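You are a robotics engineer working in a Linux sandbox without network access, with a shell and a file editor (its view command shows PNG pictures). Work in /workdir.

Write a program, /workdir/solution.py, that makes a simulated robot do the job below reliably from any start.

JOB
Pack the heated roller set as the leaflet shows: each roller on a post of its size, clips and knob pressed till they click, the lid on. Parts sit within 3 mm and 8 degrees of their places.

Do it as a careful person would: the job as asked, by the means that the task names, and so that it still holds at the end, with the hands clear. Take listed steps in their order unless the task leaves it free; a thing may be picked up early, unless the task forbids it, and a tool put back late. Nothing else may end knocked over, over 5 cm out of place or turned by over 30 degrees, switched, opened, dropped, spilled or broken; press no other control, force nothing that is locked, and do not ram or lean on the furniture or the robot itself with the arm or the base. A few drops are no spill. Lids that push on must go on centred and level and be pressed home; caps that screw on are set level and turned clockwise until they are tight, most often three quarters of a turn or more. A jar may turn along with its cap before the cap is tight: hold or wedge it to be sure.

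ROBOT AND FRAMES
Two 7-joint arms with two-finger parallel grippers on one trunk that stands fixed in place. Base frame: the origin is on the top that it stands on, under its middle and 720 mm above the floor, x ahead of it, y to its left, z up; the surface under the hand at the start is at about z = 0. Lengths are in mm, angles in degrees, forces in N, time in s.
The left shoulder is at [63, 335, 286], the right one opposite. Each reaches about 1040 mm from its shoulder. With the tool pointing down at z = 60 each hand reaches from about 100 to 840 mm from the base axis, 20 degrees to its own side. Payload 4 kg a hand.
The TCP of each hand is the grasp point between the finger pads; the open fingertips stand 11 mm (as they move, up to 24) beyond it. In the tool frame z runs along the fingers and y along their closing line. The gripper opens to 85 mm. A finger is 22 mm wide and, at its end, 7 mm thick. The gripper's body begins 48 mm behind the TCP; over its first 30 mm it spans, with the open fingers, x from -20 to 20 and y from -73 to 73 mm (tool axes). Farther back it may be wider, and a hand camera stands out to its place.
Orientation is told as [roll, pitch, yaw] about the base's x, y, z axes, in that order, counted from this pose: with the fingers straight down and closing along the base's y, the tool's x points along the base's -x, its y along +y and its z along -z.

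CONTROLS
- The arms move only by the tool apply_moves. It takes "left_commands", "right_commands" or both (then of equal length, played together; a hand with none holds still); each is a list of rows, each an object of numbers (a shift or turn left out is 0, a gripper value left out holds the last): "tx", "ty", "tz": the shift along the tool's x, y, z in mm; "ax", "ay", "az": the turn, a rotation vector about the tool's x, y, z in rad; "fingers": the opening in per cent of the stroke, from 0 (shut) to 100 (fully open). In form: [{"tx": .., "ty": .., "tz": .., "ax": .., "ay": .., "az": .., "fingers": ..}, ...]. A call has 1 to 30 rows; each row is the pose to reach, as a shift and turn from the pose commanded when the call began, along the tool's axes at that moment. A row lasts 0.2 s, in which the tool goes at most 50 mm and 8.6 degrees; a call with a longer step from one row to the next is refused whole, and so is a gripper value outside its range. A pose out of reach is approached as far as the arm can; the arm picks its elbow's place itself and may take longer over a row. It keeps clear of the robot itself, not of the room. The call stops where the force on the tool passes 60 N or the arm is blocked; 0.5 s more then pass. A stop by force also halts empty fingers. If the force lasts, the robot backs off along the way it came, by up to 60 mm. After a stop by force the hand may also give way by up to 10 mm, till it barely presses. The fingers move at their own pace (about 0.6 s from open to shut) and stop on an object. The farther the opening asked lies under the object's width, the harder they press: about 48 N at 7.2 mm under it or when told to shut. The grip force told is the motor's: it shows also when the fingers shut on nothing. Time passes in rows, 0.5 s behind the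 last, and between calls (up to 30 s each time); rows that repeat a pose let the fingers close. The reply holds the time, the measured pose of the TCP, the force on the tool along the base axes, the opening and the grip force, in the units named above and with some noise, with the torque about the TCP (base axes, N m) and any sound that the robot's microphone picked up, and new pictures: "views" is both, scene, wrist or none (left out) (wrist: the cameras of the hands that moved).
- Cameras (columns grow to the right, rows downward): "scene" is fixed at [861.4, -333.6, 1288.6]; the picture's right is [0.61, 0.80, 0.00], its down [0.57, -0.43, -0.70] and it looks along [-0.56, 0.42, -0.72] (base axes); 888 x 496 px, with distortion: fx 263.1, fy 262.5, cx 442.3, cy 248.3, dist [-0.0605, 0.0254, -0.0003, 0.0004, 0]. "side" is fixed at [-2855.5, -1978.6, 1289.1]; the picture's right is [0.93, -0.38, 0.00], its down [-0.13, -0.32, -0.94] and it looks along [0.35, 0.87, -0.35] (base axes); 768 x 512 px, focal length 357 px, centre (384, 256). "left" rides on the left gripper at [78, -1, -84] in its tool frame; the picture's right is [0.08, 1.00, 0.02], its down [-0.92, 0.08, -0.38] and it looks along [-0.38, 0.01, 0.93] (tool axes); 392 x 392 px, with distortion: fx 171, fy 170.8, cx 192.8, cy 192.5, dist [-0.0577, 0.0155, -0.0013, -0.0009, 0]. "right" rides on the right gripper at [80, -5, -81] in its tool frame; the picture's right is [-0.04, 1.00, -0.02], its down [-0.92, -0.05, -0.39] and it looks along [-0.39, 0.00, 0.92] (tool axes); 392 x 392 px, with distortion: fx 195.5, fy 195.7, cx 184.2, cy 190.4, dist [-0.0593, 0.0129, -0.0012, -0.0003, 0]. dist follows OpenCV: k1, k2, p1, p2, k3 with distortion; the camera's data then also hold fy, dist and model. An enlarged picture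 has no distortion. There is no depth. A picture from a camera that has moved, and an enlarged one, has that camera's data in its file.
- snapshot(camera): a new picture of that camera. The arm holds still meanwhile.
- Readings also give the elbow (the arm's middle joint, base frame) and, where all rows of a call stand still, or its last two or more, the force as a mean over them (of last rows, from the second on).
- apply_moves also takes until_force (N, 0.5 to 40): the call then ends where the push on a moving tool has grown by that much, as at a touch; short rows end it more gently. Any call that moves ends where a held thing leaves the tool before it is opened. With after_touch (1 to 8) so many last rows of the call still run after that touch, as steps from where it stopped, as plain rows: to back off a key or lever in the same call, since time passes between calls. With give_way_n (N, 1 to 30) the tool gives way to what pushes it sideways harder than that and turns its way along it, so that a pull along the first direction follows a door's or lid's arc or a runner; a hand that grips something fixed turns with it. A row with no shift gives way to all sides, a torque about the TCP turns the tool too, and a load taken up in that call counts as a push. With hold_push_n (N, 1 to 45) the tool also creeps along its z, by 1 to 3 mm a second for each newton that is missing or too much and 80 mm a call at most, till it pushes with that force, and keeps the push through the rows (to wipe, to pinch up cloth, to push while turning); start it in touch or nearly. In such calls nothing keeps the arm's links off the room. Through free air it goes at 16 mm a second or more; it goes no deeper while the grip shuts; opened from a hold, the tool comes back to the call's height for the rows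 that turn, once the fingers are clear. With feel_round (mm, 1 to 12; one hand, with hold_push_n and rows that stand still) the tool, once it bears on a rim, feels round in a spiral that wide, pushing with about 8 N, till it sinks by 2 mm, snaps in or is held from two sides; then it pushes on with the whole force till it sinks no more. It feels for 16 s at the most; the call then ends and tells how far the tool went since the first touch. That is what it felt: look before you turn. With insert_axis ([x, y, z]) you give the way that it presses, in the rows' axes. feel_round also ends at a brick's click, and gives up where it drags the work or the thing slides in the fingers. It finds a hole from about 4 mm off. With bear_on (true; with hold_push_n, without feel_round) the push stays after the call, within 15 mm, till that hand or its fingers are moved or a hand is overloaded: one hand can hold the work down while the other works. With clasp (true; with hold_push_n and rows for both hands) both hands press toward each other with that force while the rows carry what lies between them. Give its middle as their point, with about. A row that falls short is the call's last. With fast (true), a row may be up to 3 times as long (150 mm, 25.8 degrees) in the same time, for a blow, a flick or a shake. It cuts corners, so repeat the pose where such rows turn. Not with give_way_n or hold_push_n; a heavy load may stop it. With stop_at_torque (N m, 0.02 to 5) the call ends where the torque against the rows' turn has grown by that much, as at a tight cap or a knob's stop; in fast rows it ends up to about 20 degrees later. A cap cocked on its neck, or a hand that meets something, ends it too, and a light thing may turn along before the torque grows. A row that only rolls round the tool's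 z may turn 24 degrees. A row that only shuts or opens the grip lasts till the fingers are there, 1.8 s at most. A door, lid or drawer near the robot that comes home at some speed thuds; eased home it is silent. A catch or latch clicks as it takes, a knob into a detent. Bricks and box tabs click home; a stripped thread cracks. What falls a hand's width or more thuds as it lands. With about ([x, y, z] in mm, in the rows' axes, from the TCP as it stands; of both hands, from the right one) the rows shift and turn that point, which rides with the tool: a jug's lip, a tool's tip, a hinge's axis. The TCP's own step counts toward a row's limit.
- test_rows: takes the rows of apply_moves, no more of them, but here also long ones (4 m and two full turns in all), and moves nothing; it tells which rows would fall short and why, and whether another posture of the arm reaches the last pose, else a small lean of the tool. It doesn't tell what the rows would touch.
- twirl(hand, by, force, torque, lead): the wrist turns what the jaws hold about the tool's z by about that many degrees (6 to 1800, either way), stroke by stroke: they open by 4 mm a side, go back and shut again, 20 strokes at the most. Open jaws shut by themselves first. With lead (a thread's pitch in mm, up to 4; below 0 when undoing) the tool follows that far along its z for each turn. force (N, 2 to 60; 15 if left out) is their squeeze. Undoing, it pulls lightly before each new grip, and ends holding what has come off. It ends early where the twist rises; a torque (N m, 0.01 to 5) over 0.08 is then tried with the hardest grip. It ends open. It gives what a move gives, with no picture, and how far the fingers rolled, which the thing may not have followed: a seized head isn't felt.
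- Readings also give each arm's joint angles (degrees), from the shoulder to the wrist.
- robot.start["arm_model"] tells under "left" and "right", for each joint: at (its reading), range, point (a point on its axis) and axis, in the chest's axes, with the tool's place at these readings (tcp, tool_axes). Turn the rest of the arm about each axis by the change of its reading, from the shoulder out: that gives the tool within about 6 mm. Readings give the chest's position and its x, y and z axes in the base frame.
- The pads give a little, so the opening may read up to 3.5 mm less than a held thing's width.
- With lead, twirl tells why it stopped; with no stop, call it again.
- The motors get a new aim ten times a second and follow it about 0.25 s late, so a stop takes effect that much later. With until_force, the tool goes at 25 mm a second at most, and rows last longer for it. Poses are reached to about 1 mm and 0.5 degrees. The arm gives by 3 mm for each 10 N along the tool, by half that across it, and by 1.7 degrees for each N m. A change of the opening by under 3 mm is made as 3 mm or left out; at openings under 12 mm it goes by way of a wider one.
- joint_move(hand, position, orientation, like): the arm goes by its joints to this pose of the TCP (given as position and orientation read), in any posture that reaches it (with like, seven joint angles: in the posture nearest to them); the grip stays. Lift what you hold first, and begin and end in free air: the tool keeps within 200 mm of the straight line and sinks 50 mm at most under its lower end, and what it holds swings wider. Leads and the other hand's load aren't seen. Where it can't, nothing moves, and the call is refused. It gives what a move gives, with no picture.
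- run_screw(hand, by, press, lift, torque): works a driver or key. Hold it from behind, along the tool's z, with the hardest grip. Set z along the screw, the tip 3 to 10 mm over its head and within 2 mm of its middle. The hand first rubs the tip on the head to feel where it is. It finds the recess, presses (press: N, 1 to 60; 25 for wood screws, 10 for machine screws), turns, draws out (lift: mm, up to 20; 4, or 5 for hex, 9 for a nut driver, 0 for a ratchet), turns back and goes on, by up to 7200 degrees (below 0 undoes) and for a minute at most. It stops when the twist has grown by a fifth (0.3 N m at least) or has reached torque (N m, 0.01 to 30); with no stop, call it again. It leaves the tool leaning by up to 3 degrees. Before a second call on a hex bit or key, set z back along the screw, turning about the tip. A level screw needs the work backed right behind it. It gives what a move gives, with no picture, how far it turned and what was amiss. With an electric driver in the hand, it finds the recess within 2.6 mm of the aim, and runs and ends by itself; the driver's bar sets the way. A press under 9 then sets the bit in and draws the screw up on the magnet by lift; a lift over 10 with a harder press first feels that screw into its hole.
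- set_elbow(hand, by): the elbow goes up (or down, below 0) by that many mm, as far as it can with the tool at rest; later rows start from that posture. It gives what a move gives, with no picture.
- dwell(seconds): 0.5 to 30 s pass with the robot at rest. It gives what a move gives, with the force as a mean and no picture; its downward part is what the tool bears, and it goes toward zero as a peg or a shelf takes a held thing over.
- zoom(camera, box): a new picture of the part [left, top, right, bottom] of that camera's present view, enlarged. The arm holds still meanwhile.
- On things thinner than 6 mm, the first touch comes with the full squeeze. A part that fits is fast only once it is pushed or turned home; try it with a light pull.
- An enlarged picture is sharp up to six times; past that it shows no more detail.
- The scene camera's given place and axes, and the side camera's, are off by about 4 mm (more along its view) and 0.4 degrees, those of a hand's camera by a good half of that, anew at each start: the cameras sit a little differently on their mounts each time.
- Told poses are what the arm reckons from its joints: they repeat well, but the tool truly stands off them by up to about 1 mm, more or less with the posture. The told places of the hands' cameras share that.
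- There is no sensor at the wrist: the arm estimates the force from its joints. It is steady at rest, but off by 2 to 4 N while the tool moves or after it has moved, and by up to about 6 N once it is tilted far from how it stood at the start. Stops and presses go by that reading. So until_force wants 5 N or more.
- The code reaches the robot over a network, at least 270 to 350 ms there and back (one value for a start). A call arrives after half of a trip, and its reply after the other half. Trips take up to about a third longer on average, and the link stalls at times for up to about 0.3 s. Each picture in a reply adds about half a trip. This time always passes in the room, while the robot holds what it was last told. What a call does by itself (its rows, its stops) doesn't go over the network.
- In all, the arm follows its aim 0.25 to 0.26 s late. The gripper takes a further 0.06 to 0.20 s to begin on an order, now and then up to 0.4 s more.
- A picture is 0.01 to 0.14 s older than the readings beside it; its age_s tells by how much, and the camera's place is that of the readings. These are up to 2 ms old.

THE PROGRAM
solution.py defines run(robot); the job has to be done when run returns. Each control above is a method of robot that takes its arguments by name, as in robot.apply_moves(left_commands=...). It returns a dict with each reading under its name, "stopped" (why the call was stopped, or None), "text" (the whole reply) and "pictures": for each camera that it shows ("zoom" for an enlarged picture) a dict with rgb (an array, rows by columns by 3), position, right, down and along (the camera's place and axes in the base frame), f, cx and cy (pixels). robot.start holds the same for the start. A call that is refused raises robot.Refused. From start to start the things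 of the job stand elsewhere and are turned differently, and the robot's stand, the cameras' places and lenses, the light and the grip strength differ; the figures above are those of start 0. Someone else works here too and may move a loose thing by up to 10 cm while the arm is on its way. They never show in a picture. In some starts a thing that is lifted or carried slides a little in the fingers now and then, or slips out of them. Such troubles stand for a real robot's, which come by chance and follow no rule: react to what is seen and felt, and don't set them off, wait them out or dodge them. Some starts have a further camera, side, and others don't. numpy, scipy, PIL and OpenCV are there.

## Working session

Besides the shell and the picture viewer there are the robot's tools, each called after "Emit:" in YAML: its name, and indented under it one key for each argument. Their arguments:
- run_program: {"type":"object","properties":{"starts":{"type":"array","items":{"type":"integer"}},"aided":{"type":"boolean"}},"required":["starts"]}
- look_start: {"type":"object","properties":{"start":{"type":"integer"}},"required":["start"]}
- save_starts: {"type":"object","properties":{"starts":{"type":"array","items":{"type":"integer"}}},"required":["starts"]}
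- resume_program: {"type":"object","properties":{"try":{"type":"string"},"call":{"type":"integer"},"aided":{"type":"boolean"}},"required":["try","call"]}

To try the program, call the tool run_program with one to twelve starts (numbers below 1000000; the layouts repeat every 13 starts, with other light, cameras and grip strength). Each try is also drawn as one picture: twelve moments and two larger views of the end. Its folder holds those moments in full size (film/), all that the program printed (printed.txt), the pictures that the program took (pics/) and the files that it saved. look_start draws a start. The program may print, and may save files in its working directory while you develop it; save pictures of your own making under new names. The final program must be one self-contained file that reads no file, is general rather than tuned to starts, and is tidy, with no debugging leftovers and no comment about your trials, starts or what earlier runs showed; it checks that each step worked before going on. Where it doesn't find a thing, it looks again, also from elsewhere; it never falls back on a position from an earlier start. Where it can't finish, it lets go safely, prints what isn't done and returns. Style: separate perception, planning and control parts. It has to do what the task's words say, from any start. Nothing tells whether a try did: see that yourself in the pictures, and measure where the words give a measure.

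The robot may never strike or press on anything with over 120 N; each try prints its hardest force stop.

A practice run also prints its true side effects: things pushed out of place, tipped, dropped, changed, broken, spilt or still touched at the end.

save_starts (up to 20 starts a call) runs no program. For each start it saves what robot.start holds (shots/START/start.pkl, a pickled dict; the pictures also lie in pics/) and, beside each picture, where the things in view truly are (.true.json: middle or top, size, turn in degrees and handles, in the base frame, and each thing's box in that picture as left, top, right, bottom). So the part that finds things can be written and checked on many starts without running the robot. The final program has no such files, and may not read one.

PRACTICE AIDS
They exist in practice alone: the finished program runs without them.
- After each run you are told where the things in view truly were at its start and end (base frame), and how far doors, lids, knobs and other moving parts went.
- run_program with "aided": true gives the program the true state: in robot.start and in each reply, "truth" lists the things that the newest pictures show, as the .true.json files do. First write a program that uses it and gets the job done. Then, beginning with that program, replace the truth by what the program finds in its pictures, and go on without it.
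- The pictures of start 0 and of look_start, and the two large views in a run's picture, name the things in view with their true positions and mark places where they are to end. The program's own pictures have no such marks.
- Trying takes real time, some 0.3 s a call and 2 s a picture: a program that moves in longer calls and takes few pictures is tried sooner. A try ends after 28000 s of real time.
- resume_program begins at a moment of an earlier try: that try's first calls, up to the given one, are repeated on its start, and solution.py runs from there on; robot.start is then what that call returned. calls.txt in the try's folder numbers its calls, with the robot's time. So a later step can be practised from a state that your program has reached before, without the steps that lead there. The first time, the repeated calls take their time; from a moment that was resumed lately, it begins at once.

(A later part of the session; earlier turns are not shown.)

```bash
cd /workdir/dev; ls; cat n.sh; cat src/6_job.py
```

```text
build.sh
calls.py
clipset.pkl
col.py
col2.py
d.py
ed.py
ends.py
exp1.py
exp2.py
exp3.py
exp_r.py
fake.py
g.py
held.py
kin.py
lib0.py
margins.py
mkclipset.py
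mkresume.py
mktables.py
mont.py
n.sh
plansim.py
raw.py
solution_039.py
src
src_bak1
src_bak2
src_bak3
src_bak4
src_bak5
src_bak6
src_bak7
src_bak8
strays.py
t1.py
t10.py
t11.py
t12.py
t13.py
t14.py
t14b.py
t15.py
t16.py
t17.py
t18.py
t19.py
t2.py
t20.py
t21.py
t22.py
t23.py
t3.py
t3m.py
t4.py
t5.py
t6.py
t7.py
t8.py
t9.py
wrap.py
x.pkl
x2.pkl
x3.pkl
n () 
{ 
    awk -v a=$2 -v b=$3 '{s=$0; sub(/^ *#/,"",s); if($1!="PRINT")k=s+0; if(k>=a&&k<=b)print}' $1/notes.txt | grep -v " ease " | cut -c1-${4:-170}
}


CARRY_HEIGHT = 72.0         # over the plate: what hangs above this passes over everything
ENTRY_HEIGHT = {JUMBO: POST_HEIGHT, LARGE: POST_HEIGHT, SMALL: POST_HEIGHT,     # where a part meets its seat
                CLIP: BLOCK_HEIGHT - 6, KNOB: PIN_PROFILE[-1][1], LID: RIM_HEIGHT + 0.5}
SNAP_TRAVEL = 7.0           # from this far over its seat, a part that snaps needs a push
LOOKOUTS = ((60, 190), (30, -330), (60, -60), (60, 380), (30, -500), (170, -300))      # in the base's frame
LOOKOUT_HEIGHT = 290
SQUEEZE = 10.0              # how far under a part's width the fingers are sent
GRIPPED_PUSH = {CLIP: 28.0, KNOB: 15.0, LID: 12.0}      # a harder push would slide the part in the fingers
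PRESSES = (25, 35, 45)      # the pushes that are tried in turn till a part clicks
SPARE_TRIES = 16            # how many setbacks and detours one seat may cost


class Packer:
    """Does the job: looks, plans and moves one part at a time, and checks each step."""

    def __init__(self, robot):
        self.arms = [Arm(robot, "left"), Arm(robot, "right")]
        self.arm = self.arms[1]
        self.troubles = (Setback, robot.Refused)
        self.table = None
        self.held = None        # the part in the fingers, in the tool frame
        self.knob_start = self.hanging_clip = None      # these tell where the clips' ridge is
        self.lost = {}          # by kind: the arm that last lost a part or set one aside, and where
        self.wary = False       # whether something went wrong since the fingers last took a part
        self.felt = []          # blocks for what they met unseen in that time

    @property
    def clicks(self):
        return sum(arm.clicks for arm in self.arms)

    @property
    def missing_clicks(self):
        return max(0, sum(kind.snaps for kind, _ in self.table.filled) - self.clicks)

    def blocks(self, *without):
        """All that the hand has to keep clear of."""
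        table = self.table
        parts = [part for part in table.loose + table.packed(table.base) if part not in without]
        ridge = [ridge_block(table.layout, self.knob_start, self.hanging_clip)] if self.knob_start else []
        fixed = base_blocks(table.base) + room_blocks(table.layout, without) + ridge + self.felt
        return [block for part in parts for block in part_blocks(part)] + fixed

    # ---- getting about ----

    def arms_in_turn(self):
        return sorted(self.arms, key=lambda arm: arm is not self.arm)

    def use(self, arm):
        """Lets this arm work; the other one goes out of its way."""
        if arm is not self.arm:
            self.travel(self.arm.rest)
            self.arm = arm

    def clear_height(self, *stances):
        """The height at which the hand, in these stances, and what it holds pass over everything."""
        tops = [self.table.base.t[2] + CARRY_HEIGHT] + [part.top + 12 for part in self.table.loose]
        return max(tops) + max(28, *(overhang(stance, self.held) for stance in stances))

    def travel(self, goal, gap=None):
        """Rises clear of the table, crosses over and comes down."""
        here = self.arm.stance
        clear = self.clear_height(here, goal) if self.table else here.t[2]
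        self.arm.move(*[stance.at_height(clear) for stance in (here, goal) if stance.t[2] < clear - 1], goal, gap=gap)

    def rise(self, at_least=0.0):
        here = self.arm.stance
        self.arm.move(here.at_height(max(here.t[2] + at_least, self.clear_height(here))), pace=15.0)

    # ---- looking ----

    def get_ready(self):
        """With each hand: finds the base, calibrates the camera on it and looks over that side of the mat."""
        for arm in reversed(self.arms):
            arm.unfold(arm.rest)
        for arm in reversed(self.arms):
            self.use(arm)
            base = self.search_base()
            self.table = self.table or Table(base)
            self.survey(self.look_from(base((*LOOKOUTS[self.arms.index(arm)], LOOKOUT_HEIGHT)), arm))

    def search_base(self):
        for x, y in ((430, 120 + 80 * self.arm.side), (520, 100), (430, 250 * self.arm.side), (430, -100)):
            self.arm.move(self.arm.eye_at(np.array([x, y, 370.0])), gap=STROKE)
            view = self.arm.snapshot()
            base = find_base(view, BODY_HEIGHT)
            base = base and self.calibrate_camera(view, base)
            if base:
                return base
        raise Setback(f"the {self.arm.name} camera does not find the base")

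    def calibrate_camera(self, first_view, base):
        """Looks at the base from three more sides. Gives its pose if the pictures agree."""
        arm, views = self.arm, [first_view]
        for head, height in ((-90 * arm.side, 270), (0, 210), (80 * arm.side, 270)):
            arm.move(arm.eye_at(base((-20, 0, height)) + 50 * turn(Z, head) @ X, head))
            fingers = arm.pose(lattice((-PAD_HALF_WIDTH, PAD_HALF_WIDTH), (-50, 50), (-13, 11)))
            views.append(arm.zoom(np.vstack([base(lattice((-110, 70), (-112, 112))), fingers]), 6))
        fix, fitted, quality = calibrate(views, base, 0.02)
        note('free scale', fitted.s, fitted.t)
        if abs(fitted.s - 1) < 0.012:       # so small a difference cannot be told from the camera's own error
            fix, fitted, quality = calibrate(views, base, 0.0)
        if quality < 0.5:
            return None
        arm.mount.fix = fix
        note('cal', arm.name, fitted.t, fitted.yaw, quality, mount=arm)
        return fitted

    def look_from(self, place, arm=None):
        """A picture from high up, taken by this hand or else by the nearer one. A narrow lens is held farther ahead."""
        self.use(arm or self.arms[int(place[1] < 60)])
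        ahead = np.clip(125 - self.arm.foresight(LOOKOUT_HEIGHT - 25), 0, 60)
        self.travel(self.arm.eye_at(place + ahead * X), STROKE)
        self.arm.keep_posture()
        return self.arm.snapshot()

    def look_for_base(self):
        """Finds the base again, which may have been moved."""
        table = self.table
        for x, y in ((40, 0), (40, -130), (40, 130), (120, 0)):
            view = self.look_from(table.layout((x, y, 310)))
            if table.track_base(view, 3.0) or table.regain_base(view):
                return
        raise Setback("the base is not to be seen")

    def survey(self, view):
        table = self.table
        table.survey(view)
        note('survey', ' '.join(p.kind.name[:2] + ('' if p.upright else '_') for p in table.loose))
        self.knob_start = self.knob_start or next((k.pose for k in table.candidates(KNOB) if k.pose.t[1] < 0), None)

    def lookouts(self, kind, thoroughly):
        """Pictures in which to look for this kind; first of where one fell, was last seen or is to be expected."""
        if thoroughly and kind in self.lost:
            arm, place = self.lost[kind]
            yield self.look_from(np.r_[place[:2] + (10, 0), self.table.base.t[2] + 210 + 80 * (kind is LID)], arm)
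        places, known = [self.table.layout((x, y, LOOKOUT_HEIGHT)) for x, y in LOOKOUTS], self.table.candidates(kind)
        if known:
            places[:2] = sorted(places[:2], key=lambda place: np.linalg.norm(place - known[0].pose.t))
        elif not kind.bore:
            places[:2] = places[1::-1]
        yield from map(self.look_from, places)

    def search(self, kind, thoroughly):
        """The loose parts of this kind. A thorough search goes on till none is missing, and gives a stray one alone."""
        table = self.table
        wanted = sum(other is kind for other, _ in table.free_seats()) if thoroughly else 1
        for view in self.lookouts(kind, thoroughly):
            self.survey(view)
            if len(table.candidates(kind)) >= wanted:
                break
            for place in table.sightings(view, kind)[:2 * thoroughly]:
                stray, _ = self.examine(kind, place)
                if stray:
                    return [stray]
        if not table.candidates(kind):
            table.phantoms.clear()
            raise Setback(f"no loose {kind.name} is to be seen")
        return table.candidates(kind)

    def examine(self, kind, place):
        """Looks closely for a part at this place, and from further sides unless it plainly stands there.

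        Gives the part or None, and the picture from above.
        """
        table, views = self.table, []
        height = max(table.base.t[2], place[2] - 55) + 190
        around = place + (kind.radius + 95 * (kind is LID)) * lattice((-0.7, 0.7), (-0.7, 0.7), (-0.3, 0.3))

        def look(x, y):
            self.travel(self.arm.eye_at(np.r_[place[:2] + (x, y), height]), STROKE)
            views.append(self.arm.zoom(around, 45 if views else 32))
        look(10, 0)
        part = table.standing_at(views[0], kind, place)
        if self.wary or not part:
            look(-15, -80)
            if not part or fit_part(views, part, (1, 1, 2, 0, 0, 1), 2.0)[1] < 0.45:
                look(-15, 80)
                part = table.stray_at(views, kind, place) or part
        if not part and apart(Pose(place), table.base) < BODY_Y[1]:       # the rows of rollers may have hidden it
            look(-50, 0)
            look(70, 0)
            part = table.stray_at(views, kind, place)
        if part:
            table.loose.append(part)
        else:
            table.phantoms.append((kind, place))
        return part, views[0]

    def look_closer(self, part):
        """Gives the part as it is seen from close by, and the picture."""
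        self.table.forget(part)
        seen, view = self.examine(part.kind, part.pose.t)
        if seen is None:
            raise Setback(f"the {part.kind.name} is not where it seemed to be")
        return seen, view

    def look_at_held(self):
        """Measures how the part sits in the fingers now. Gives it in the base frame."""
        kind = self.held.kind
        if not self.arm.gripping:
            raise Setback(f"the {kind.name} has left the fingers")
        part = Part(kind, self.arm.pose @ self.held.pose)
        view = self.arm.zoom(part.extent, 14)
        seen, quality = find_held(view, part)
        note('held', (seen.pose.t - part.pose.t) @ view.tool.R, Rotation.from_matrix(seen.pose.R @ part.pose.R.T).as_rotvec(degrees=True) @ view.tool.R, quality, truth=seen)
        if quality < 0.4:
            raise Setback(f"the {kind.name} is not to be seen in the fingers")
        self.held = Part(kind, view.tool.inverse @ seen.pose)
        return seen

    def sees_seated(self, kind, index):
        seat = self.table.seat(kind, index)
        return is_seated(self.arm.zoom(Part(kind, seat).extent, 20), kind, seat)

    # ---- taking and carrying ----

    def grasp_for(self, part, goal, *ignored, arm=None):
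        return grasp_planner((arm or self.arm).shoulder, part, self.blocks(part, *ignored))(goal)

    def choose(self, parts, seat):
        """The part that is easiest to bring straight to the seat, if any can be; with the other hand if need be."""
        for arm in self.arms_in_turn():
            standing = [part for part in parts if part.upright and (arm is self.arm or arm.may_cross_to(part.pose.t))]
            grasps = {part: self.grasp_for(part, seat, arm=arm) for part in standing}
            if any(grasps.values()):
                self.use(arm)
                return max(filter(grasps.get, grasps), key=lambda part: grasps[part].merit)
        return None

    def take(self, part, first_view, goal):
        """Grasps the part, which that picture showed, so that it can be set down at the goal."""
        arm, kind, grasp = self.arm, part.kind, self.grasp_for(part, goal)
        if grasp is None:
            raise Setback(f"there is no room to grasp the {kind.name}")
        stance = grasp.stance
        hover = stance.at_height(part.top + overhang(stance) + 13)
        self.travel(hover, widest_opening(hover.shifted(-11 * Z), grasp.width, self.blocks(part)))
        turns = bool(kind.jaws) or not part.upright
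        view = arm.zoom(part.extent, 12)
        seen, _ = fit_part([first_view, view], part, (3, 3, 4, 0, 0, 4 * turns), 3.0)
        _, quality = fit_part([view], seen, (0.5, 0.5, 0.5, 0, 0, 0), 1.0)
        note('take', part.kind.name, seen.pose.t, seen.pose.t - part.pose.t, seen.pose.yaw, seen.pose.tilt, quality, 'grasp', stance.head, stance.lean, grasp.merit, truth=seen)
        if quality < (0.35 if part.upright else 0.22):
            raise Setback(f"the {kind.name} has moved")
        if kind is CLIP and seen.pose.tilt < 1 and 2.5 < seen.footprint[0, 2] - table_level(self.table.base) < 8:
            self.hanging_clip = seen.pose
        stance = replace(stance.shifted(seen.pose.t - part.pose.t), head=stance.head + wrap(seen.pose.yaw - part.pose.yaw))
        arm.move(stance.at_height(hover.t[2] - 7), gap=grasp.width + OPEN_BY, pace=3.0)
        if arm.feel_down([(stance, 4.0)]) > 2.5:
            self.felt += fingertip_blocks(arm.stance, arm.gap)
            raise Setback(f"the fingers met something beside the {kind.name}")
        arm.ease_off()
        arm.grip(grasp.width - SQUEEZE)
        note('gripped', arm.gap - grasp.width, arm.reading('grasp_force'), arm.reading('contact_force'))
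        if not (arm.gripping and (-5 if part.upright else -9) < arm.gap - grasp.width < 4):
            arm.grip(grasp.width + OPEN_BY)
            raise Setback(f"the fingers did not get hold of the {kind.name}")
        self.table.loose.remove(part)
        self.held = squared_up(Part(kind, arm.pose.inverse @ seen.pose))
        self.wary, self.felt = False, []

    def aim(self, goal, head=None):
        """The stance that sets the held part at the goal; with head, the one nearest to that heading."""
        stances = placing_stances(self.held, goal)
        if head is None:
            stance = best_stance(self.arm.shoulder, stances, self.arm.gap + RELEASE_BY, blocks_near(self.blocks(), goal.t))[1]
        else:
            stance = min(stances, key=lambda stance: abs(stance.head - head), default=None)
        if stance is None:
            raise Setback(f"the {self.held.kind.name} cannot be set down as it is held")
        return stance

    def carry_over(self, stance, *by_way_of):
        """Lifts the held part and carries it, over these places, to high over this stance."""
        here = self.arm.stance
        high = max(self.clear_height(here, stance), here.t[2] + 15)
        stops = [here, here] + [replace(stance, t=place) for place in by_way_of] + [stance]
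        self.arm.move(here.shifted(8 * Z), *[stop.at_height(high) for stop in stops], pace=25.0)

    def let_go(self):
        self.arm.ease_off()
        self.arm.grip(self.arm.gap + 1 + RELEASE_BY)
        self.held = None
        self.rise(35)

    # ---- setting parts aside and standing them up ----

    def spot_for(self, part, shun=None):
        return plan_spot(self.arm.shoulder, self.table.layout, part, self.blocks(part), shun)

    def lower_onto_mat(self, stance):
        self.arm.move(stance.at_height(self.clear_height(stance)))
        self.arm.feel_down([(stance.shifted(5 * Z), 5.0), (stance.shifted(-2 * Z), 1.5)])
        self.table.loose.append(Part(self.held.kind, self.arm.pose @ self.held.pose))
        self.lost[self.held.kind] = (self.arm, self.arm.pose.t)
        self.let_go()

    def set_aside(self, part, shun=None):
        """Moves a part to a free spot of the mat, and rights it on the way if it has fallen and there is room."""
        spot = self.spot_for(part, shun)
        if spot:
            self.survey(self.look_from(np.r_[spot.t[:2], self.table.base.t[2] + LOOKOUT_HEIGHT], self.arm))
        part, view = self.look_closer(part)
        spot = self.spot_for(part, shun)
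        neighbour = not spot and not shun and self.table.unpack_beside(part)
        if neighbour:
            self.set_aside(neighbour, part.pose)
            return self.set_aside(part, shun)
        if spot is None:
            raise Setback(f"there is no room to move the {part.kind.name}")
        note('aside', part.kind.name, part.pose.t, part.pose.tilt, spot.t, spot.tilt)
        self.take(part, view, spot)
        self.carry_over(self.aim(spot))
        self.look_at_held()
        self.lower_onto_mat(self.aim(spot, self.arm.stance.head))

    def put_down(self):
        """Sets what the fingers hold down on the mat: upright if that can be done, else as it hangs."""
        here, layout = self.arm.stance, self.table.layout
        part = Part(self.held.kind, here.pose @ self.held.pose)
        place = (free_places(self.arm.shoulder, layout, part, self.blocks()) + [layout((60, -200, -BODY_HEIGHT))])[0]
        try:
            stance = self.aim(rests_at(place, part, layout, True)[0])
        except Setback:
            stance = replace(here, t=place + overhang(here, self.held) * Z)
        self.carry_over(stance)
        self.lower_onto_mat(stance)

    def in_the_way(self, part, goal):
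        """The nearest loose parts, as few as will do, without which the part can be brought to the goal."""
        others = sorted((other for other in self.table.loose if other is not part), key=lambda o: apart(o.pose, part.pose))
        crowd = next((others[:n] for n in range(7) if self.grasp_for(part, goal, *others[:n])), [])
        for other in crowd[:-1]:
            fewer = [one for one in crowd if one is not other]
            crowd = fewer if self.grasp_for(part, goal, *fewer) else crowd
        return crowd

    def next_to_move(self, parts, seat):
        """One of these parts that can be set aside, or else one that keeps the hand from it; with the pose to shun."""
        for part in filter(self.spot_for, parts):
            return part, None
        for part in parts:
            for other in self.in_the_way(part, seat if part.upright else Spot(part.pose.t, part.pose.R, part.pose.s)):
                if self.spot_for(other, part.pose):
                    return other, part.pose
        return None

    def clear_the_way(self, parts, seat):
        """Makes one move after which one of these parts can be grasped better; with the other hand if need be."""
        first, other = self.arms_in_turn()
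        move, across = self.next_to_move(parts, seat), [part for part in parts if other.may_cross_to(part.pose.t)]
        if across and not move:
            self.use(other)
            move = self.next_to_move(across, seat)
        if not move:
            self.use(first)
            move, self.felt = parts[:1], []
        self.set_aside(*move)

    # ---- packing ----

    def line_up(self, index):
        """From high over its seat, brings the held part to just over it. Gives the stance that seats it."""
        arm, table, kind = self.arm, self.table, self.held.kind
        part = self.look_at_held()
        span = 70 + 50 * (kind is LID)
        around = table.seat(kind, index)(kind.foot * Z) + lattice((-span, span), (-span, span), (20,))
        if not table.track_base(arm.zoom(around, 0), 1.5, part.pieces):
            raise Setback("the base is not where it was")
        stance = self.aim(table.seat(kind, index), arm.stance.head)
        above = stance.shifted((ENTRY_HEIGHT[kind] + 6) * Z)
        if arm.feel_down([(stance.at_height(self.clear_height(stance) - 5), 5.0), (above, 5.0)], 10.0) > 3:
            raise Setback(f"something is in the way over the {kind.name}'s place")
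        self.look_at_held()
        note('place', stance.head, stance.lean, table.seat(kind, index).t)
        return self.aim(table.seat(kind, index), stance.head)

    def press_till_click(self):
        before = self.clicks
        for force in PRESSES:
            stopped = self.arm.press(force, 6)
            note('pressed', force, self.clicks, self.arm.pose.t, self.arm.reading('contact_force'))
            if stopped or self.clicks > before:
                return

    def insert(self, index):
        """Lowers the held part into its seat, pushing no harder than the grip bears. Tells whether it went in."""
        arm, kind, clicks = self.arm, self.held.kind, self.clicks
        stance, entry = self.line_up(index), ENTRY_HEIGHT[kind]
        heights = ((entry + 3, 1.5), (max(entry - 5, 3), 2.0), (3, 5.0), (-1, 1.5))
        caught = SNAP_TRAVEL if kind.snaps else 2.0
        for _ in range(2):
            legs = [(stance.shifted(z * Z), pace) for z, pace in heights if stance.t[2] + z < arm.pose.t[2]]
            if not legs or arm.feel_down(legs, 10.0) < caught + 1:
                break
            arm.press(12, 4, feel_round=3)
            stance = replace(stance, t=np.r_[arm.pose.t[:2], stance.t[2]])
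        went_in = arm.pose.t[2] - stance.t[2] < caught
        if went_in and kind in GRIPPED_PUSH and self.clicks == clicks:
            arm.press(min(GRIPPED_PUSH[kind], 0.72 * float(arm.reading("grasp_force"))), 6)
        arm.ease_off()
        return fits_seat(self.look_at_held(), self.table.seat(kind, index)) if kind is LID else went_in

    def push_home(self, kind, index):
        """Presses on a part in its seat with the fingertips."""
        part, gap = Part(kind, self.table.seat(kind, index)), 2 * kind.bore
        for arm in self.arms_in_turn():
            stance = best_stance(arm.shoulder, pressing_stances(part, gap), gap, [])[1]
            if stance:
                break
        else:
            raise Setback(f"the {kind.name} is out of reach")
        self.use(arm)
        self.travel(stance.at_height(part.top + overhang(stance) + 55), gap)
        if arm.feel_down([(stance.shifted(8 * Z), 5.0), (stance.shifted(-1 * Z), 1.5)]) < SNAP_TRAVEL + 1 and kind.snaps:
            self.press_till_click()
        arm.ease_off()
        self.rise(35)
        arm.grip(STROKE)

    def pack_one(self, kind, index, thoroughly):
        """Fills this seat, or does a step that has to come before that."""
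        seat, clicks = self.table.seat(kind, index), self.clicks
        if (kind, index) in self.table.reopened and self.table.beside(kind, index):
            return self.clear_the_way(self.table.beside(kind, index), seat)
        parts = self.search(kind, thoroughly)
        part = self.choose(parts, seat)
        if part is None:
            return self.clear_the_way(parts, seat)
        part, view = self.look_closer(part)
        if not (part.upright and self.grasp_for(part, seat)):
            return self.clear_the_way([part], seat)
        self.take(part, view, seat)
        rail_end = [self.table.base((RAIL_X, BODY_Y[0] - 10, 0))]       # a clip that fell among the rollers would be lost
        for by_way_of in (rail_end * (kind is CLIP), [], []):
            self.carry_over(self.aim(self.table.seat(kind, index)), *by_way_of)
            if self.insert(index):
                break
        else:
            raise Setback(f"the {kind.name} does not go into its place")
        self.let_go()
        if (kind.snaps and self.clicks == clicks) or not self.sees_seated(kind, index):
            self.push_home(kind, index)
            if not self.sees_seated(kind, index):
                raise Setback(f"the {kind.name} does not sit in its place")
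        self.table.filled.append((kind, index))
        if kind is KNOB:
            self.check_clicks()

    def check_clicks(self):
        """Presses on the clips and the knob once more if fewer of them were heard to click than are packed."""
        for kind, index in reversed(self.table.filled):
            if kind.snaps and self.missing_clicks:
                self.push_home(kind, index)

    def free_the_hand(self):
        """After a setback: gets the hand empty and clear of the table."""
        self.arm.ease_off()
        if self.held and not self.arm.gripping:
            self.lost[self.held.kind], self.held = (self.arm, self.arm.pose.t), None
        self.rise()
        if self.held:
            self.rise(60)
            self.arm.keep_posture()
            self.put_down()

    def recover(self, kind):
        """After a setback with this kind: frees the hand, and finds the base and the lid, the two large things, again."""
        self.free_the_hand()
        self.look_for_base()
        if kind is not LID and not self.table.candidates(LID):
            with suppress(Setback):
                self.search(LID, True)

    def advance(self):
        """Keeps at the first free seat till one more seat is filled than was. Tells whether that came about."""
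        troubled, done = False, len(self.table.filled)
        for attempt in range(1 + SPARE_TRIES):
            kind, index = self.table.free_seats()[0]
            note('=====', kind.name, index, self.arm.reply['clock'])
            try:
                if troubled:
                    self.recover(kind)
                troubled = False
                self.pack_one(kind, index, attempt > 0)
            except self.troubles as trouble:
                print(f"Setback with the {kind.name}: {trouble}")
                troubled = self.wary = True
            if len(self.table.filled) > done:
                return True
        return False

    def withdraw(self):
        """Sets down what is still held and takes the hand away from the work."""
        for _ in range(3):
            with suppress(*self.troubles):
                self.free_the_hand()
                self.rise(30)
                return self.travel(self.arm.rest, STROKE)


def run(robot):
    packer = Packer(robot)
    try:
        packer.get_ready()
    except packer.troubles as trouble:
        print(f"Nothing is packed: {trouble}")
        return
    while packer.table.free_seats() and packer.advance():
        pass
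    packer.withdraw()
    left = [kind.name for kind, _ in packer.table.free_seats()]
    if left:
        print("Not packed: " + ", ".join(left))
    if packer.missing_clicks:
        print(f"Not heard to click, though in place: {packer.missing_clicks} of the clips and the knob")
    if not left and not packer.missing_clicks:
        print(f"The set is packed; {packer.clicks} clicks were heard.")
```

```bash
cd /workdir/dev; cat src/4_plan.py
```

```text
# ======================================================================================
# Planning
# ======================================================================================

UPPER_ARM, FOREARM, WRIST_TO_TCP = 420.8, 314.4, 309.5
OPEN_BY, RELEASE_BY = 8.0, 5.0      # how much wider than the part the fingers stand to take it and to let go
AMPLE, LEAST_ROOM = 6.0, 0.5        # clearances: more is of no use, less is not tried
LEANS = (0, 8, -8, 16, -16, 24, -24, 32, -32)
TURNING_LEANS = (-45, 40, -53, -37, -27, 27)      # with these a part can be given up to a quarter turn
TURNING_RADIUS = 430        # nearer to the shoulder than this, the wrist has little room for such a turn


@dataclass(frozen=True, eq=False)
class Stance:
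    """A tool pose with a level closing line: where the camera side heads, and how far the wrist leans that way."""
    t: np.ndarray
    head: float = 0.0
    lean: float = 0.0

    @property
    def pose(self):
        return Pose(self.t, turn(Z, self.head) @ turn(Y, self.lean) @ turn(X, 180))

    def shifted(self, by):
        return replace(self, t=self.t + by)

    def at_height(self, z):
        return self.shifted((z - self.t[2]) * Z)

    def toward(self, other, share, shoulder):
        """That share of the way to the other stance, on an arc round the shoulder."""
        ends = [(np.hypot(*(s.t - shoulder)[:2]), heading(s.t - shoulder), s.t[2], s.head, s.lean) for s in (self, other)]
        radius, bearing, z, head, lean = np.array([1 - share, share]) @ ends
        return Stance(shoulder + radius * turn(Z, bearing) @ X, head, lean).at_height(z)


def bringing(point, place, head, lean=0.0):
    """The stance that brings a point of the tool frame to this place."""
    stance = Stance(np.zeros(3), head, lean)
    return stance.shifted(place - stance.pose(point))


# ---- reach ----

def rest_of(shoulder):
    """Where an arm waits, out of the other one's way."""
    return Stance(np.array([330.0, np.sign(shoulder[1]) * 480, 300]))


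def posture(shoulder, stance):
    """The joint angles that reach this stance with the elbow up; the elbow's is 0 if it is too far."""
    R, side = stance.pose.R, np.sign(shoulder[1])
    to_wrist = stance.t - WRIST_TO_TCP * R[:, 2] - shoulder
    bend = np.arccos(np.clip((to_wrist @ to_wrist - UPPER_ARM ** 2 - FOREARM ** 2) / (2 * UPPER_ARM * FOREARM), -1, 1))
    lift = angle_between(to_wrist, Z) - heading((UPPER_ARM + FOREARM * np.cos(bend), FOREARM * np.sin(bend)))
    forearm = turn(Z, heading(to_wrist)) @ turn(Y, lift + np.degrees(bend))
    wrist = forearm.T @ R @ turn(Z, 180)
    return np.array([-side * heading(to_wrist), lift, 0, np.degrees(bend), side * heading(wrist[:, 2]),
                     angle_between(wrist[:, 2], Z), side * heading((-wrist[2, 0], wrist[2, 1]))])


def in_reach(shoulder, stance):
    """Whether the arm takes this stance with room left in every joint, and clear of the other arm at its rest."""
    other_arm = np.array([shoulder, rest_of(shoulder).t]) * (1, -1, 1)
    fingers, wrist = (np.hypot(*(other_arm - at)[:, :2].T).min() for at in (stance.t, stance.pose(-WRIST_TO_TCP * Z)))
    if fingers < 110 or wrist < 150 or abs(stance.head - heading(stance.t - shoulder)) > 155:
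        return False
    joints = abs(posture(shoulder, stance))
    return 25 < joints[3] < 142 and joints[4] < 100 and 12 < joints[5] < 112 and joints[6] < 160


# ---- room ----

def corner_distance(a, b):
    """The signed distance of the points (a, b) from the quarter plane in which both are negative."""
    return np.sqrt(np.maximum(a, 0) ** 2 + np.maximum(b, 0) ** 2) + np.minimum(np.maximum(a, b), 0)


@dataclass(frozen=True, eq=False)
class Block:
    """Something to keep clear of: a prism with rounded corners and no lower end. Its frame is at the middle of its top."""
    pose: Pose
    half: tuple
    radius: float = 0.0

    def distance(self, points):
        x, y, above = self.pose.inverse(points).T
        aside = corner_distance(abs(x) - self.half[0] + self.radius, abs(y) - self.half[1] + self.radius)
        return corner_distance(aside - self.radius, above)


def box_block(frame, xs, ys, top, radius=0.0):
    middle = frame((np.mean(xs), np.mean(ys), top))
    return Block(Pose(middle, turn(Z, frame.yaw)), (frame.s * np.ptp(xs) / 2, frame.s * np.ptp(ys) / 2), radius)


def part_blocks(part):
    (a, b), corners = part.kind.half, part.corners
    if part.pose.tilt < 3 and not part.kind.jaws:
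        return [box_block(part.pose, (-a, a), (-b, b), part.kind.top, a)]
    middle, size, yaw = cv2.minAreaRect(corners[:, :2].astype(np.float32))
    block = Block(Pose(np.r_[middle, corners[:, 2].max()], turn(Z, yaw)), (size[0] / 2, size[1] / 2))
    return [block, box_block(part.pose, (-a, a), (-b, b), LID_ROOF)] if part.kind is LID else [block]


def ridge_block(layout, knob, hanging_clip=None):
    """The low ridge that the clips come on. It runs along the mat, nearly in line with the knob, and ends short of it."""
    x, y, _ = layout.inverse(knob.t)
    xs = layout.inverse(hanging_clip.t)[0] + np.array([-3, 3]) if hanging_clip else (x - 11, x + 11)
    return box_block(layout, xs, (y + 21, y + 240), RIDGE_HEIGHT - BODY_HEIGHT)


def base_blocks(base):
    posts = [Block(Pose(base(seat.t * (1, 1, 0) + POST_HEIGHT * Z)), (kind.bore,) * 2, kind.bore)
             for kind in POST_ROWS for seat in SEATS[kind]]
    a, b = np.add(PLATE_HALF, RIM_WIDTH)
    return posts + [box_block(base, BODY_X, BODY_Y, 0), box_block(base, (-a, a), (-b, b), RIM_HEIGHT),
                    box_block(base, (RAIL_X - 7, RAIL_X + 7), RAIL_Y, BLOCK_HEIGHT)]


def fingertip_blocks(stance, gap):
    """These stand for the unseen thing that the fingertips met in this stance."""
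    tips = stance.pose(lattice((0,), (-gap / 2 - 3.5, gap / 2 + 3.5), (fingertip(gap),)))
    return [Block(Pose(tip, turn(Z, stance.head)), (8, 3)) for tip in tips]


def room_blocks(layout, parts):
    """The table, the leaflet and the robot's stand. They leave room for these parts, which may lie off the mat."""
    level, foot = -BODY_HEIGHT, LEAFLET_X
    for x, _, z in (layout.inverse(part.corners).T for part in parts):
        level = min(level, z.min() + 3)
        foot = np.clip(max(x - LEAFLET_SLOPE * (z + BODY_HEIGHT)), foot, LEAFLET_X + 15)
    top = np.array([foot + LEAFLET_SLOPE * LEAFLET_HEIGHT, np.mean(LEAFLET_Y), LEAFLET_HEIGHT - BODY_HEIGHT])
    return [box_block(layout, (-2000, 2000), (-2000, 2000), level),
            Block(layout @ Pose(top, swing(Z, LEAFLET_SLOPE * Z - X)), (1.2 * LEAFLET_HEIGHT, np.ptp(LEAFLET_Y) / 2)),
            box_block(Pose(), (-200, STAND_REACH - 15), (-390, 390), 400)]


@lru_cache(maxsize=None)
def hand_points(gap):
    """Points on the hand at this opening, dense on the fingers."""
    points = []
    for box in hand_boxes(gap):
        spacing = 5.5 if max(box[2]) > -30 else 14.0
        grid = lattice(*(np.linspace(*span, int(np.ptp(span) / spacing) + 2) for span in box))
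        points.append(grid[((grid == grid.min(0)) | (grid == grid.max(0)))[:, :2].any(1) | (grid[:, 2] == max(box[2]))])
    return np.vstack(points)


def room_round(points, blocks, ample=AMPLE):
    """The points' least distance from the blocks, up to ample."""
    room = ample
    for block in blocks:
        low = points[points[:, 2] < block.pose.t[2] + ample]
        if len(low):
            room = min(room, block.distance(low).min())
    return room


def blocks_near(blocks, place, reach=190):
    return [block for block in blocks if block.distance(place * (1, 1, 0)) < reach]


def best_stance(shoulder, stances, gap, blocks):
    """Of these stances the one in reach with most room and least contortion, and its merit."""
    best = (-np.inf, None)
    for stance in stances:
        if in_reach(shoulder, stance) and in_reach(shoulder, stance.shifted(90 * Z)):
            points = stance.pose(hand_points(round(gap)))
            floor = points[:, 2].min()
            under = room_round(points, [b for b in blocks if b.pose.t[2] < floor], 2.0)
            beside = room_round(points, [b for b in blocks if b.pose.t[2] >= floor])
            merit = beside + under - 0.06 * abs(stance.lean) - 0.012 * abs(stance.head)
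            if min(under, beside) >= LEAST_ROOM and merit > best[0]:
                best = (merit, stance)
    return best


# ---- grasps ----

@dataclass(frozen=True, eq=False)
class Grasp:
    stance: Stance
    width: float
    merit: float


def repeats(head, period=180):
    """The headings within about half a turn to either side that differ from this one by whole periods."""
    return [h for h in wrap(head, period) + steps(360, period) if abs(h) < 215]


def jaw_heads(part):
    """For each way in which the fingers can shut on the part, the hand's headings for it."""
    R, kind = part.pose.R, part.kind
    if kind.jaws:
        axes = kind.jaws if part.upright or kind is LID else (*kind.jaws, Z)
        steepest = max(0.4, min(abs(R[2] @ axis) for axis in axes))
        return [repeats(heading(R @ axis) + 90) for axis in axes if abs(R[2] @ axis) <= steepest]
    if abs(R[2, 2]) > 0.99:
        return [steps(200, 10)]
    return [repeats(heading(R[:, 2]) + across) for across in ((0, 90) if abs(R[2, 2]) < 0.2 else (0,))]


def pinches(part, head):
    """Where the fingertips may end up between the jaws; each place with its handicap."""
    kind, along, slope = part.kind, turn(Z, head) @ X, part.pose.R[2, 2]
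    upper_end = []
    if kind.bore and 0.25 < abs(slope) < 0.997:     # a leaning roller may stand out of what it leans on
        upper_end = [(3.0 + rank, part.pose(np.sign(slope) * out * Z) - 4 * Z) for rank, out in enumerate((17, 24))]
    if part.upright:
        return upper_end + [(2.0 * rank, part.pose((kind.top - depth) * Z)) for rank, depth in enumerate(kind.depths)]
    half = kind.half[0] if kind.bore else np.ptp(part.corners[:, 2]) / 2
    by_flat_faces = kind.jaws or abs(part.pose.R[:, 2] @ along) < 0.2
    depths = [half - 2.5, half - 5, 0.25 * half] + [7 - half] * bool(by_flat_faces and half > 9)
    aside = min(14, 0.3 * np.ptp(part.corners @ along))
    return upper_end + [(rank + 2.5 * abs(side), part.pose.t + side * aside * along - depth * Z)
                        for side in (0, 1, -1) for rank, depth in enumerate(depths)]


def holds(part):
    """The ways to hold the part, the best first: each a handicap, a pinch, and headings that make no difference to it."""
    found = []
    for way, heads in enumerate(jaw_heads(part)):
        for alike in [heads] if part.upright or len(heads) > 4 else [[head] for head in heads]:
            found += [(2.0 * way + handicap, pinch, alike) for handicap, pinch in pinches(part, alike[0])]
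    return sorted(found, key=lambda hold: hold[0])


def grasp_width(part, head, pinch):
    corners = part.corners
    return np.ptp(corners[corners[:, 2] > pinch[2]] @ turn(Z, head) @ Y)


def grasp_stance(part, head, lean, pinch):
    """The stance that shuts the fingers on the part from its top down to the pinch."""
    tip, depth = fingertip(grasp_width(part, head, pinch)), part.top - pinch[2]
    across = turn(Z, head) @ Y
    pinch = pinch + across * (across @ (part.pose.t - pinch))
    if part.upright:
        return bringing((tip - depth / 2) * Z, pinch + depth / 2 * Z, head, lean)
    return bringing(np.array([PAD_HALF_WIDTH * np.clip(lean / 35, -1, 1), 0, tip]), pinch, head, lean)


def squared_up(held):
    """The part, given in the tool frame, as the pads centre and align it."""
    R = held.pose.R
    axis = R[:, np.argmax(abs(R[1]))] if held.kind.jaws else R[:, 2]
    aligned = axis * ((0, 1, 0) if held.kind.jaws or abs(axis[1]) > 0.7 else (1, 0, 1))
    return Part(held.kind, Pose(held.pose.t * (1, 0, 1), swing(axis, aligned) @ R, held.pose.s))


class Spot(Pose):
    """A place on the mat. It does not matter which way a part faces that stands there."""


def placing_stances(held, goal):
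    """The stances that set a part, given in the tool frame, down at the goal."""
    kind, up, place, on_side = held.kind, held.pose.R @ goal.R[2], goal.t, 45 < goal.tilt < 135
    rolls = on_side and not kind.jaws
    if rolls and abs(held.pose.R[1, 2]) < 0.7:
        up = np.cross(held.pose.R[:, 2], Y)
    if (rolls or kind.bore) and up[2] > 0:      # a round part may lie on any side, and a roller's ends are alike
        up = -up
    lean = heading((-up[2], -up[0]))
    if abs(up[1]) > 0.7 or abs(lean) > 70:
        return []
    if kind is KNOB and isinstance(goal, Spot) and goal.tilt < 45:      # set on its edge, it tips the rest of the way
        short = lean - np.clip(lean, -30, 30)
        lean, place = lean - short, place + kind.half[0] * abs(np.sin(np.radians(short))) * Z
    hanging = Stance(np.zeros(3), 0, lean).pose @ held.pose
    if on_side:
        heads = repeats(heading(goal.R[:, 2]) - heading(hanging.R[:, 2]), 180 if kind.bore else 360)
    elif kind.jaws and (goal.tilt > 45 or not isinstance(goal, Spot)):
        heads = repeats(goal.yaw - hanging.yaw)
    else:
        heads = steps(200, 10)
    return [bringing(held.pose.t, place, head, lean) for head in heads]


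def pressing_stances(part, gap):
    """The stances that set the fingertips, or their lower edge if the hand leans, on the middle of the part's top."""
    return [bringing(np.array([PAD_HALF_WIDTH * np.sign(lean), 0, fingertip(gap)]), part.pose(part.kind.top * Z), head, lean)
            for head in jaw_heads(part)[0] for lean in LEANS[:5]]


def grasp_planner(shoulder, part, blocks):
    """A function that gives the best grasp of the part with which it can be set down at a goal, if there is one."""
    here, ways = blocks_near(blocks, part.pose.t), holds(part)

    @lru_cache(maxsize=None)
    def taking(lean, way):
        handicap, pinch, heads = ways[way]
        width = grasp_width(part, heads[0], pinch)
        merit, stance = best_stance(shoulder, [grasp_stance(part, h, lean, pinch) for h in heads], width + OPEN_BY, here)
        return stance and Grasp(stance, width, merit - handicap)

    def plan(goal):
        there, best, to_beat = blocks_near(blocks, goal.t), None, -np.inf
        for lean, way in product(TURNING_LEANS if 45 < abs(part.pose.tilt - goal.tilt) else LEANS, range(len(ways))):
            at_most = AMPLE + 2 - 0.06 * abs(lean)
            grasp = 2 * at_most - ways[way][0] > to_beat + 1.5 and taking(lean, way)
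            if grasp and grasp.merit + at_most > to_beat + 0.5:
                held = squared_up(Part(part.kind, grasp.stance.pose.inverse @ part.pose))
                merit = grasp.merit + best_stance(shoulder, placing_stances(held, goal), grasp.width + RELEASE_BY, there)[0]
                if merit > to_beat:
                    best, to_beat = replace(grasp, merit=merit), merit
        return best
    return plan


def overhang(stance, held=None):
    """How far the hand and what it holds reach under the TCP."""
    points = np.vstack([hand_points(15)] + ([held.corners, held.footprint] if held else []))
    return -(points @ stance.pose.R[2]).min()


def widest_opening(stance, width, blocks):
    """How wide the fingers can stand in this stance, so that the camera sees a part of that width between them."""
    gaps = [min(STROKE, width + more) for more in (35, 20)]
    return next((gap for gap in gaps if room_round(stance.pose(hand_points(round(gap))), blocks) > 3), width + OPEN_BY)


def free_places(shoulder, layout, part, blocks, shun=None):
    """Places on the arm's side of the mat with room for the part, and well off the shunned pose; the best first."""
    level, (a, b) = table_level(layout), part.kind.half
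    footprint = lattice(np.linspace(-a, a, int(a / 5) + 2), np.linspace(-b, b, int(b / 5) + 2), (2,)) @ layout.R.T
    blocks = [block for block in blocks if block.pose.t[2] > level + 2]

    def merit(place):
        room = room_round(place + footprint, blocks, 20 if part.kind is LID else 60)
        off = min(np.hypot(*(place + footprint - shun.t)[:, :2].T).min(), 90) if shun else 0
        cramped = 0 if part.upright else np.clip(TURNING_RADIUS - np.hypot(*(place - shoulder)[:2]), 0, 150)
        return 3 * room + off - 2 * cramped - 0.2 * np.linalg.norm(place - part.pose.t) - 1000 * (room < 8)
    ys = np.arange(MAT_Y[0], MAT_Y[1] if part.kind.bore else BODY_Y[0], 20)
    places, chosen = layout(lattice(np.arange(*MAT_X, 20), ys, (-BODY_HEIGHT,))), []
    for place in sorted(places[abs(places[:, 1] - shoulder[1]) < 500], key=merit, reverse=True):
        if len(chosen) < 7 and merit(place) > -500 and all(np.linalg.norm(place - other) > 55 for other in chosen):
            chosen.append(place)
    return chosen


def rests_at(place, part, layout, righted):
    """How the part may rest at this place of the mat: much as it does now, or a quarter turn nearer to upright."""
    kind, scale, up = part.kind, part.pose.s, part.pose.R[2]
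    if kind is LID:
        return [Pose(place - scale * kind.foot * Z, layout.R, scale)]
    if part.upright or righted:
        R = kind.rests[int(part.pose.tilt > 135 and not kind.bore)]
    else:
        sides = [X, -X, Y, -Y] if kind.jaws else [unit(up * (1, 1, 0))]
        R = swing(max([Z, -Z] + sides, key=up.dot), Z)
    any_way_round = R[2, 2] > 0.7 or (R[2, 2] < -0.7 and not kind.jaws)
    yaws = (0,) if any_way_round else (90, 0, 45, 135, -90, 180, -135, -45)[:4 if kind.bore else 8]
    return [Spot(place + scale * kind.rest_height(R) * Z, turn(Z, layout.yaw + yaw - heading(R[:, 2])) @ R, scale)
            for yaw in yaws]


def plan_spot(shoulder, layout, part, blocks, shun=None):
    """A spot on the mat to which the part can be brought; None if no spot is a gain.

    Best is one where it stands or can be righted next. Any will do that rights it by a quarter turn or gets it off the base.
    """
    plan, places = grasp_planner(shoulder, part, blocks), free_places(shoulder, layout, part, blocks, shun)

    def spots(lying, righted):
        return (spot for place in places for spot in rests_at(place, lying, layout, righted))
    for righted in (True,) if part.upright else (True, False):
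        any_spot = None
        for spot in filter(plan, spots(part, righted)):
            moved, any_spot = Part(part.kind, spot), any_spot or spot
            if moved.upright or any(map(grasp_planner(shoulder, moved, blocks), spots(moved, True))):
                return spot
        if any_spot and (righted or part.pose.t[2] > layout.t[2]):
            return any_spot
    return None
```

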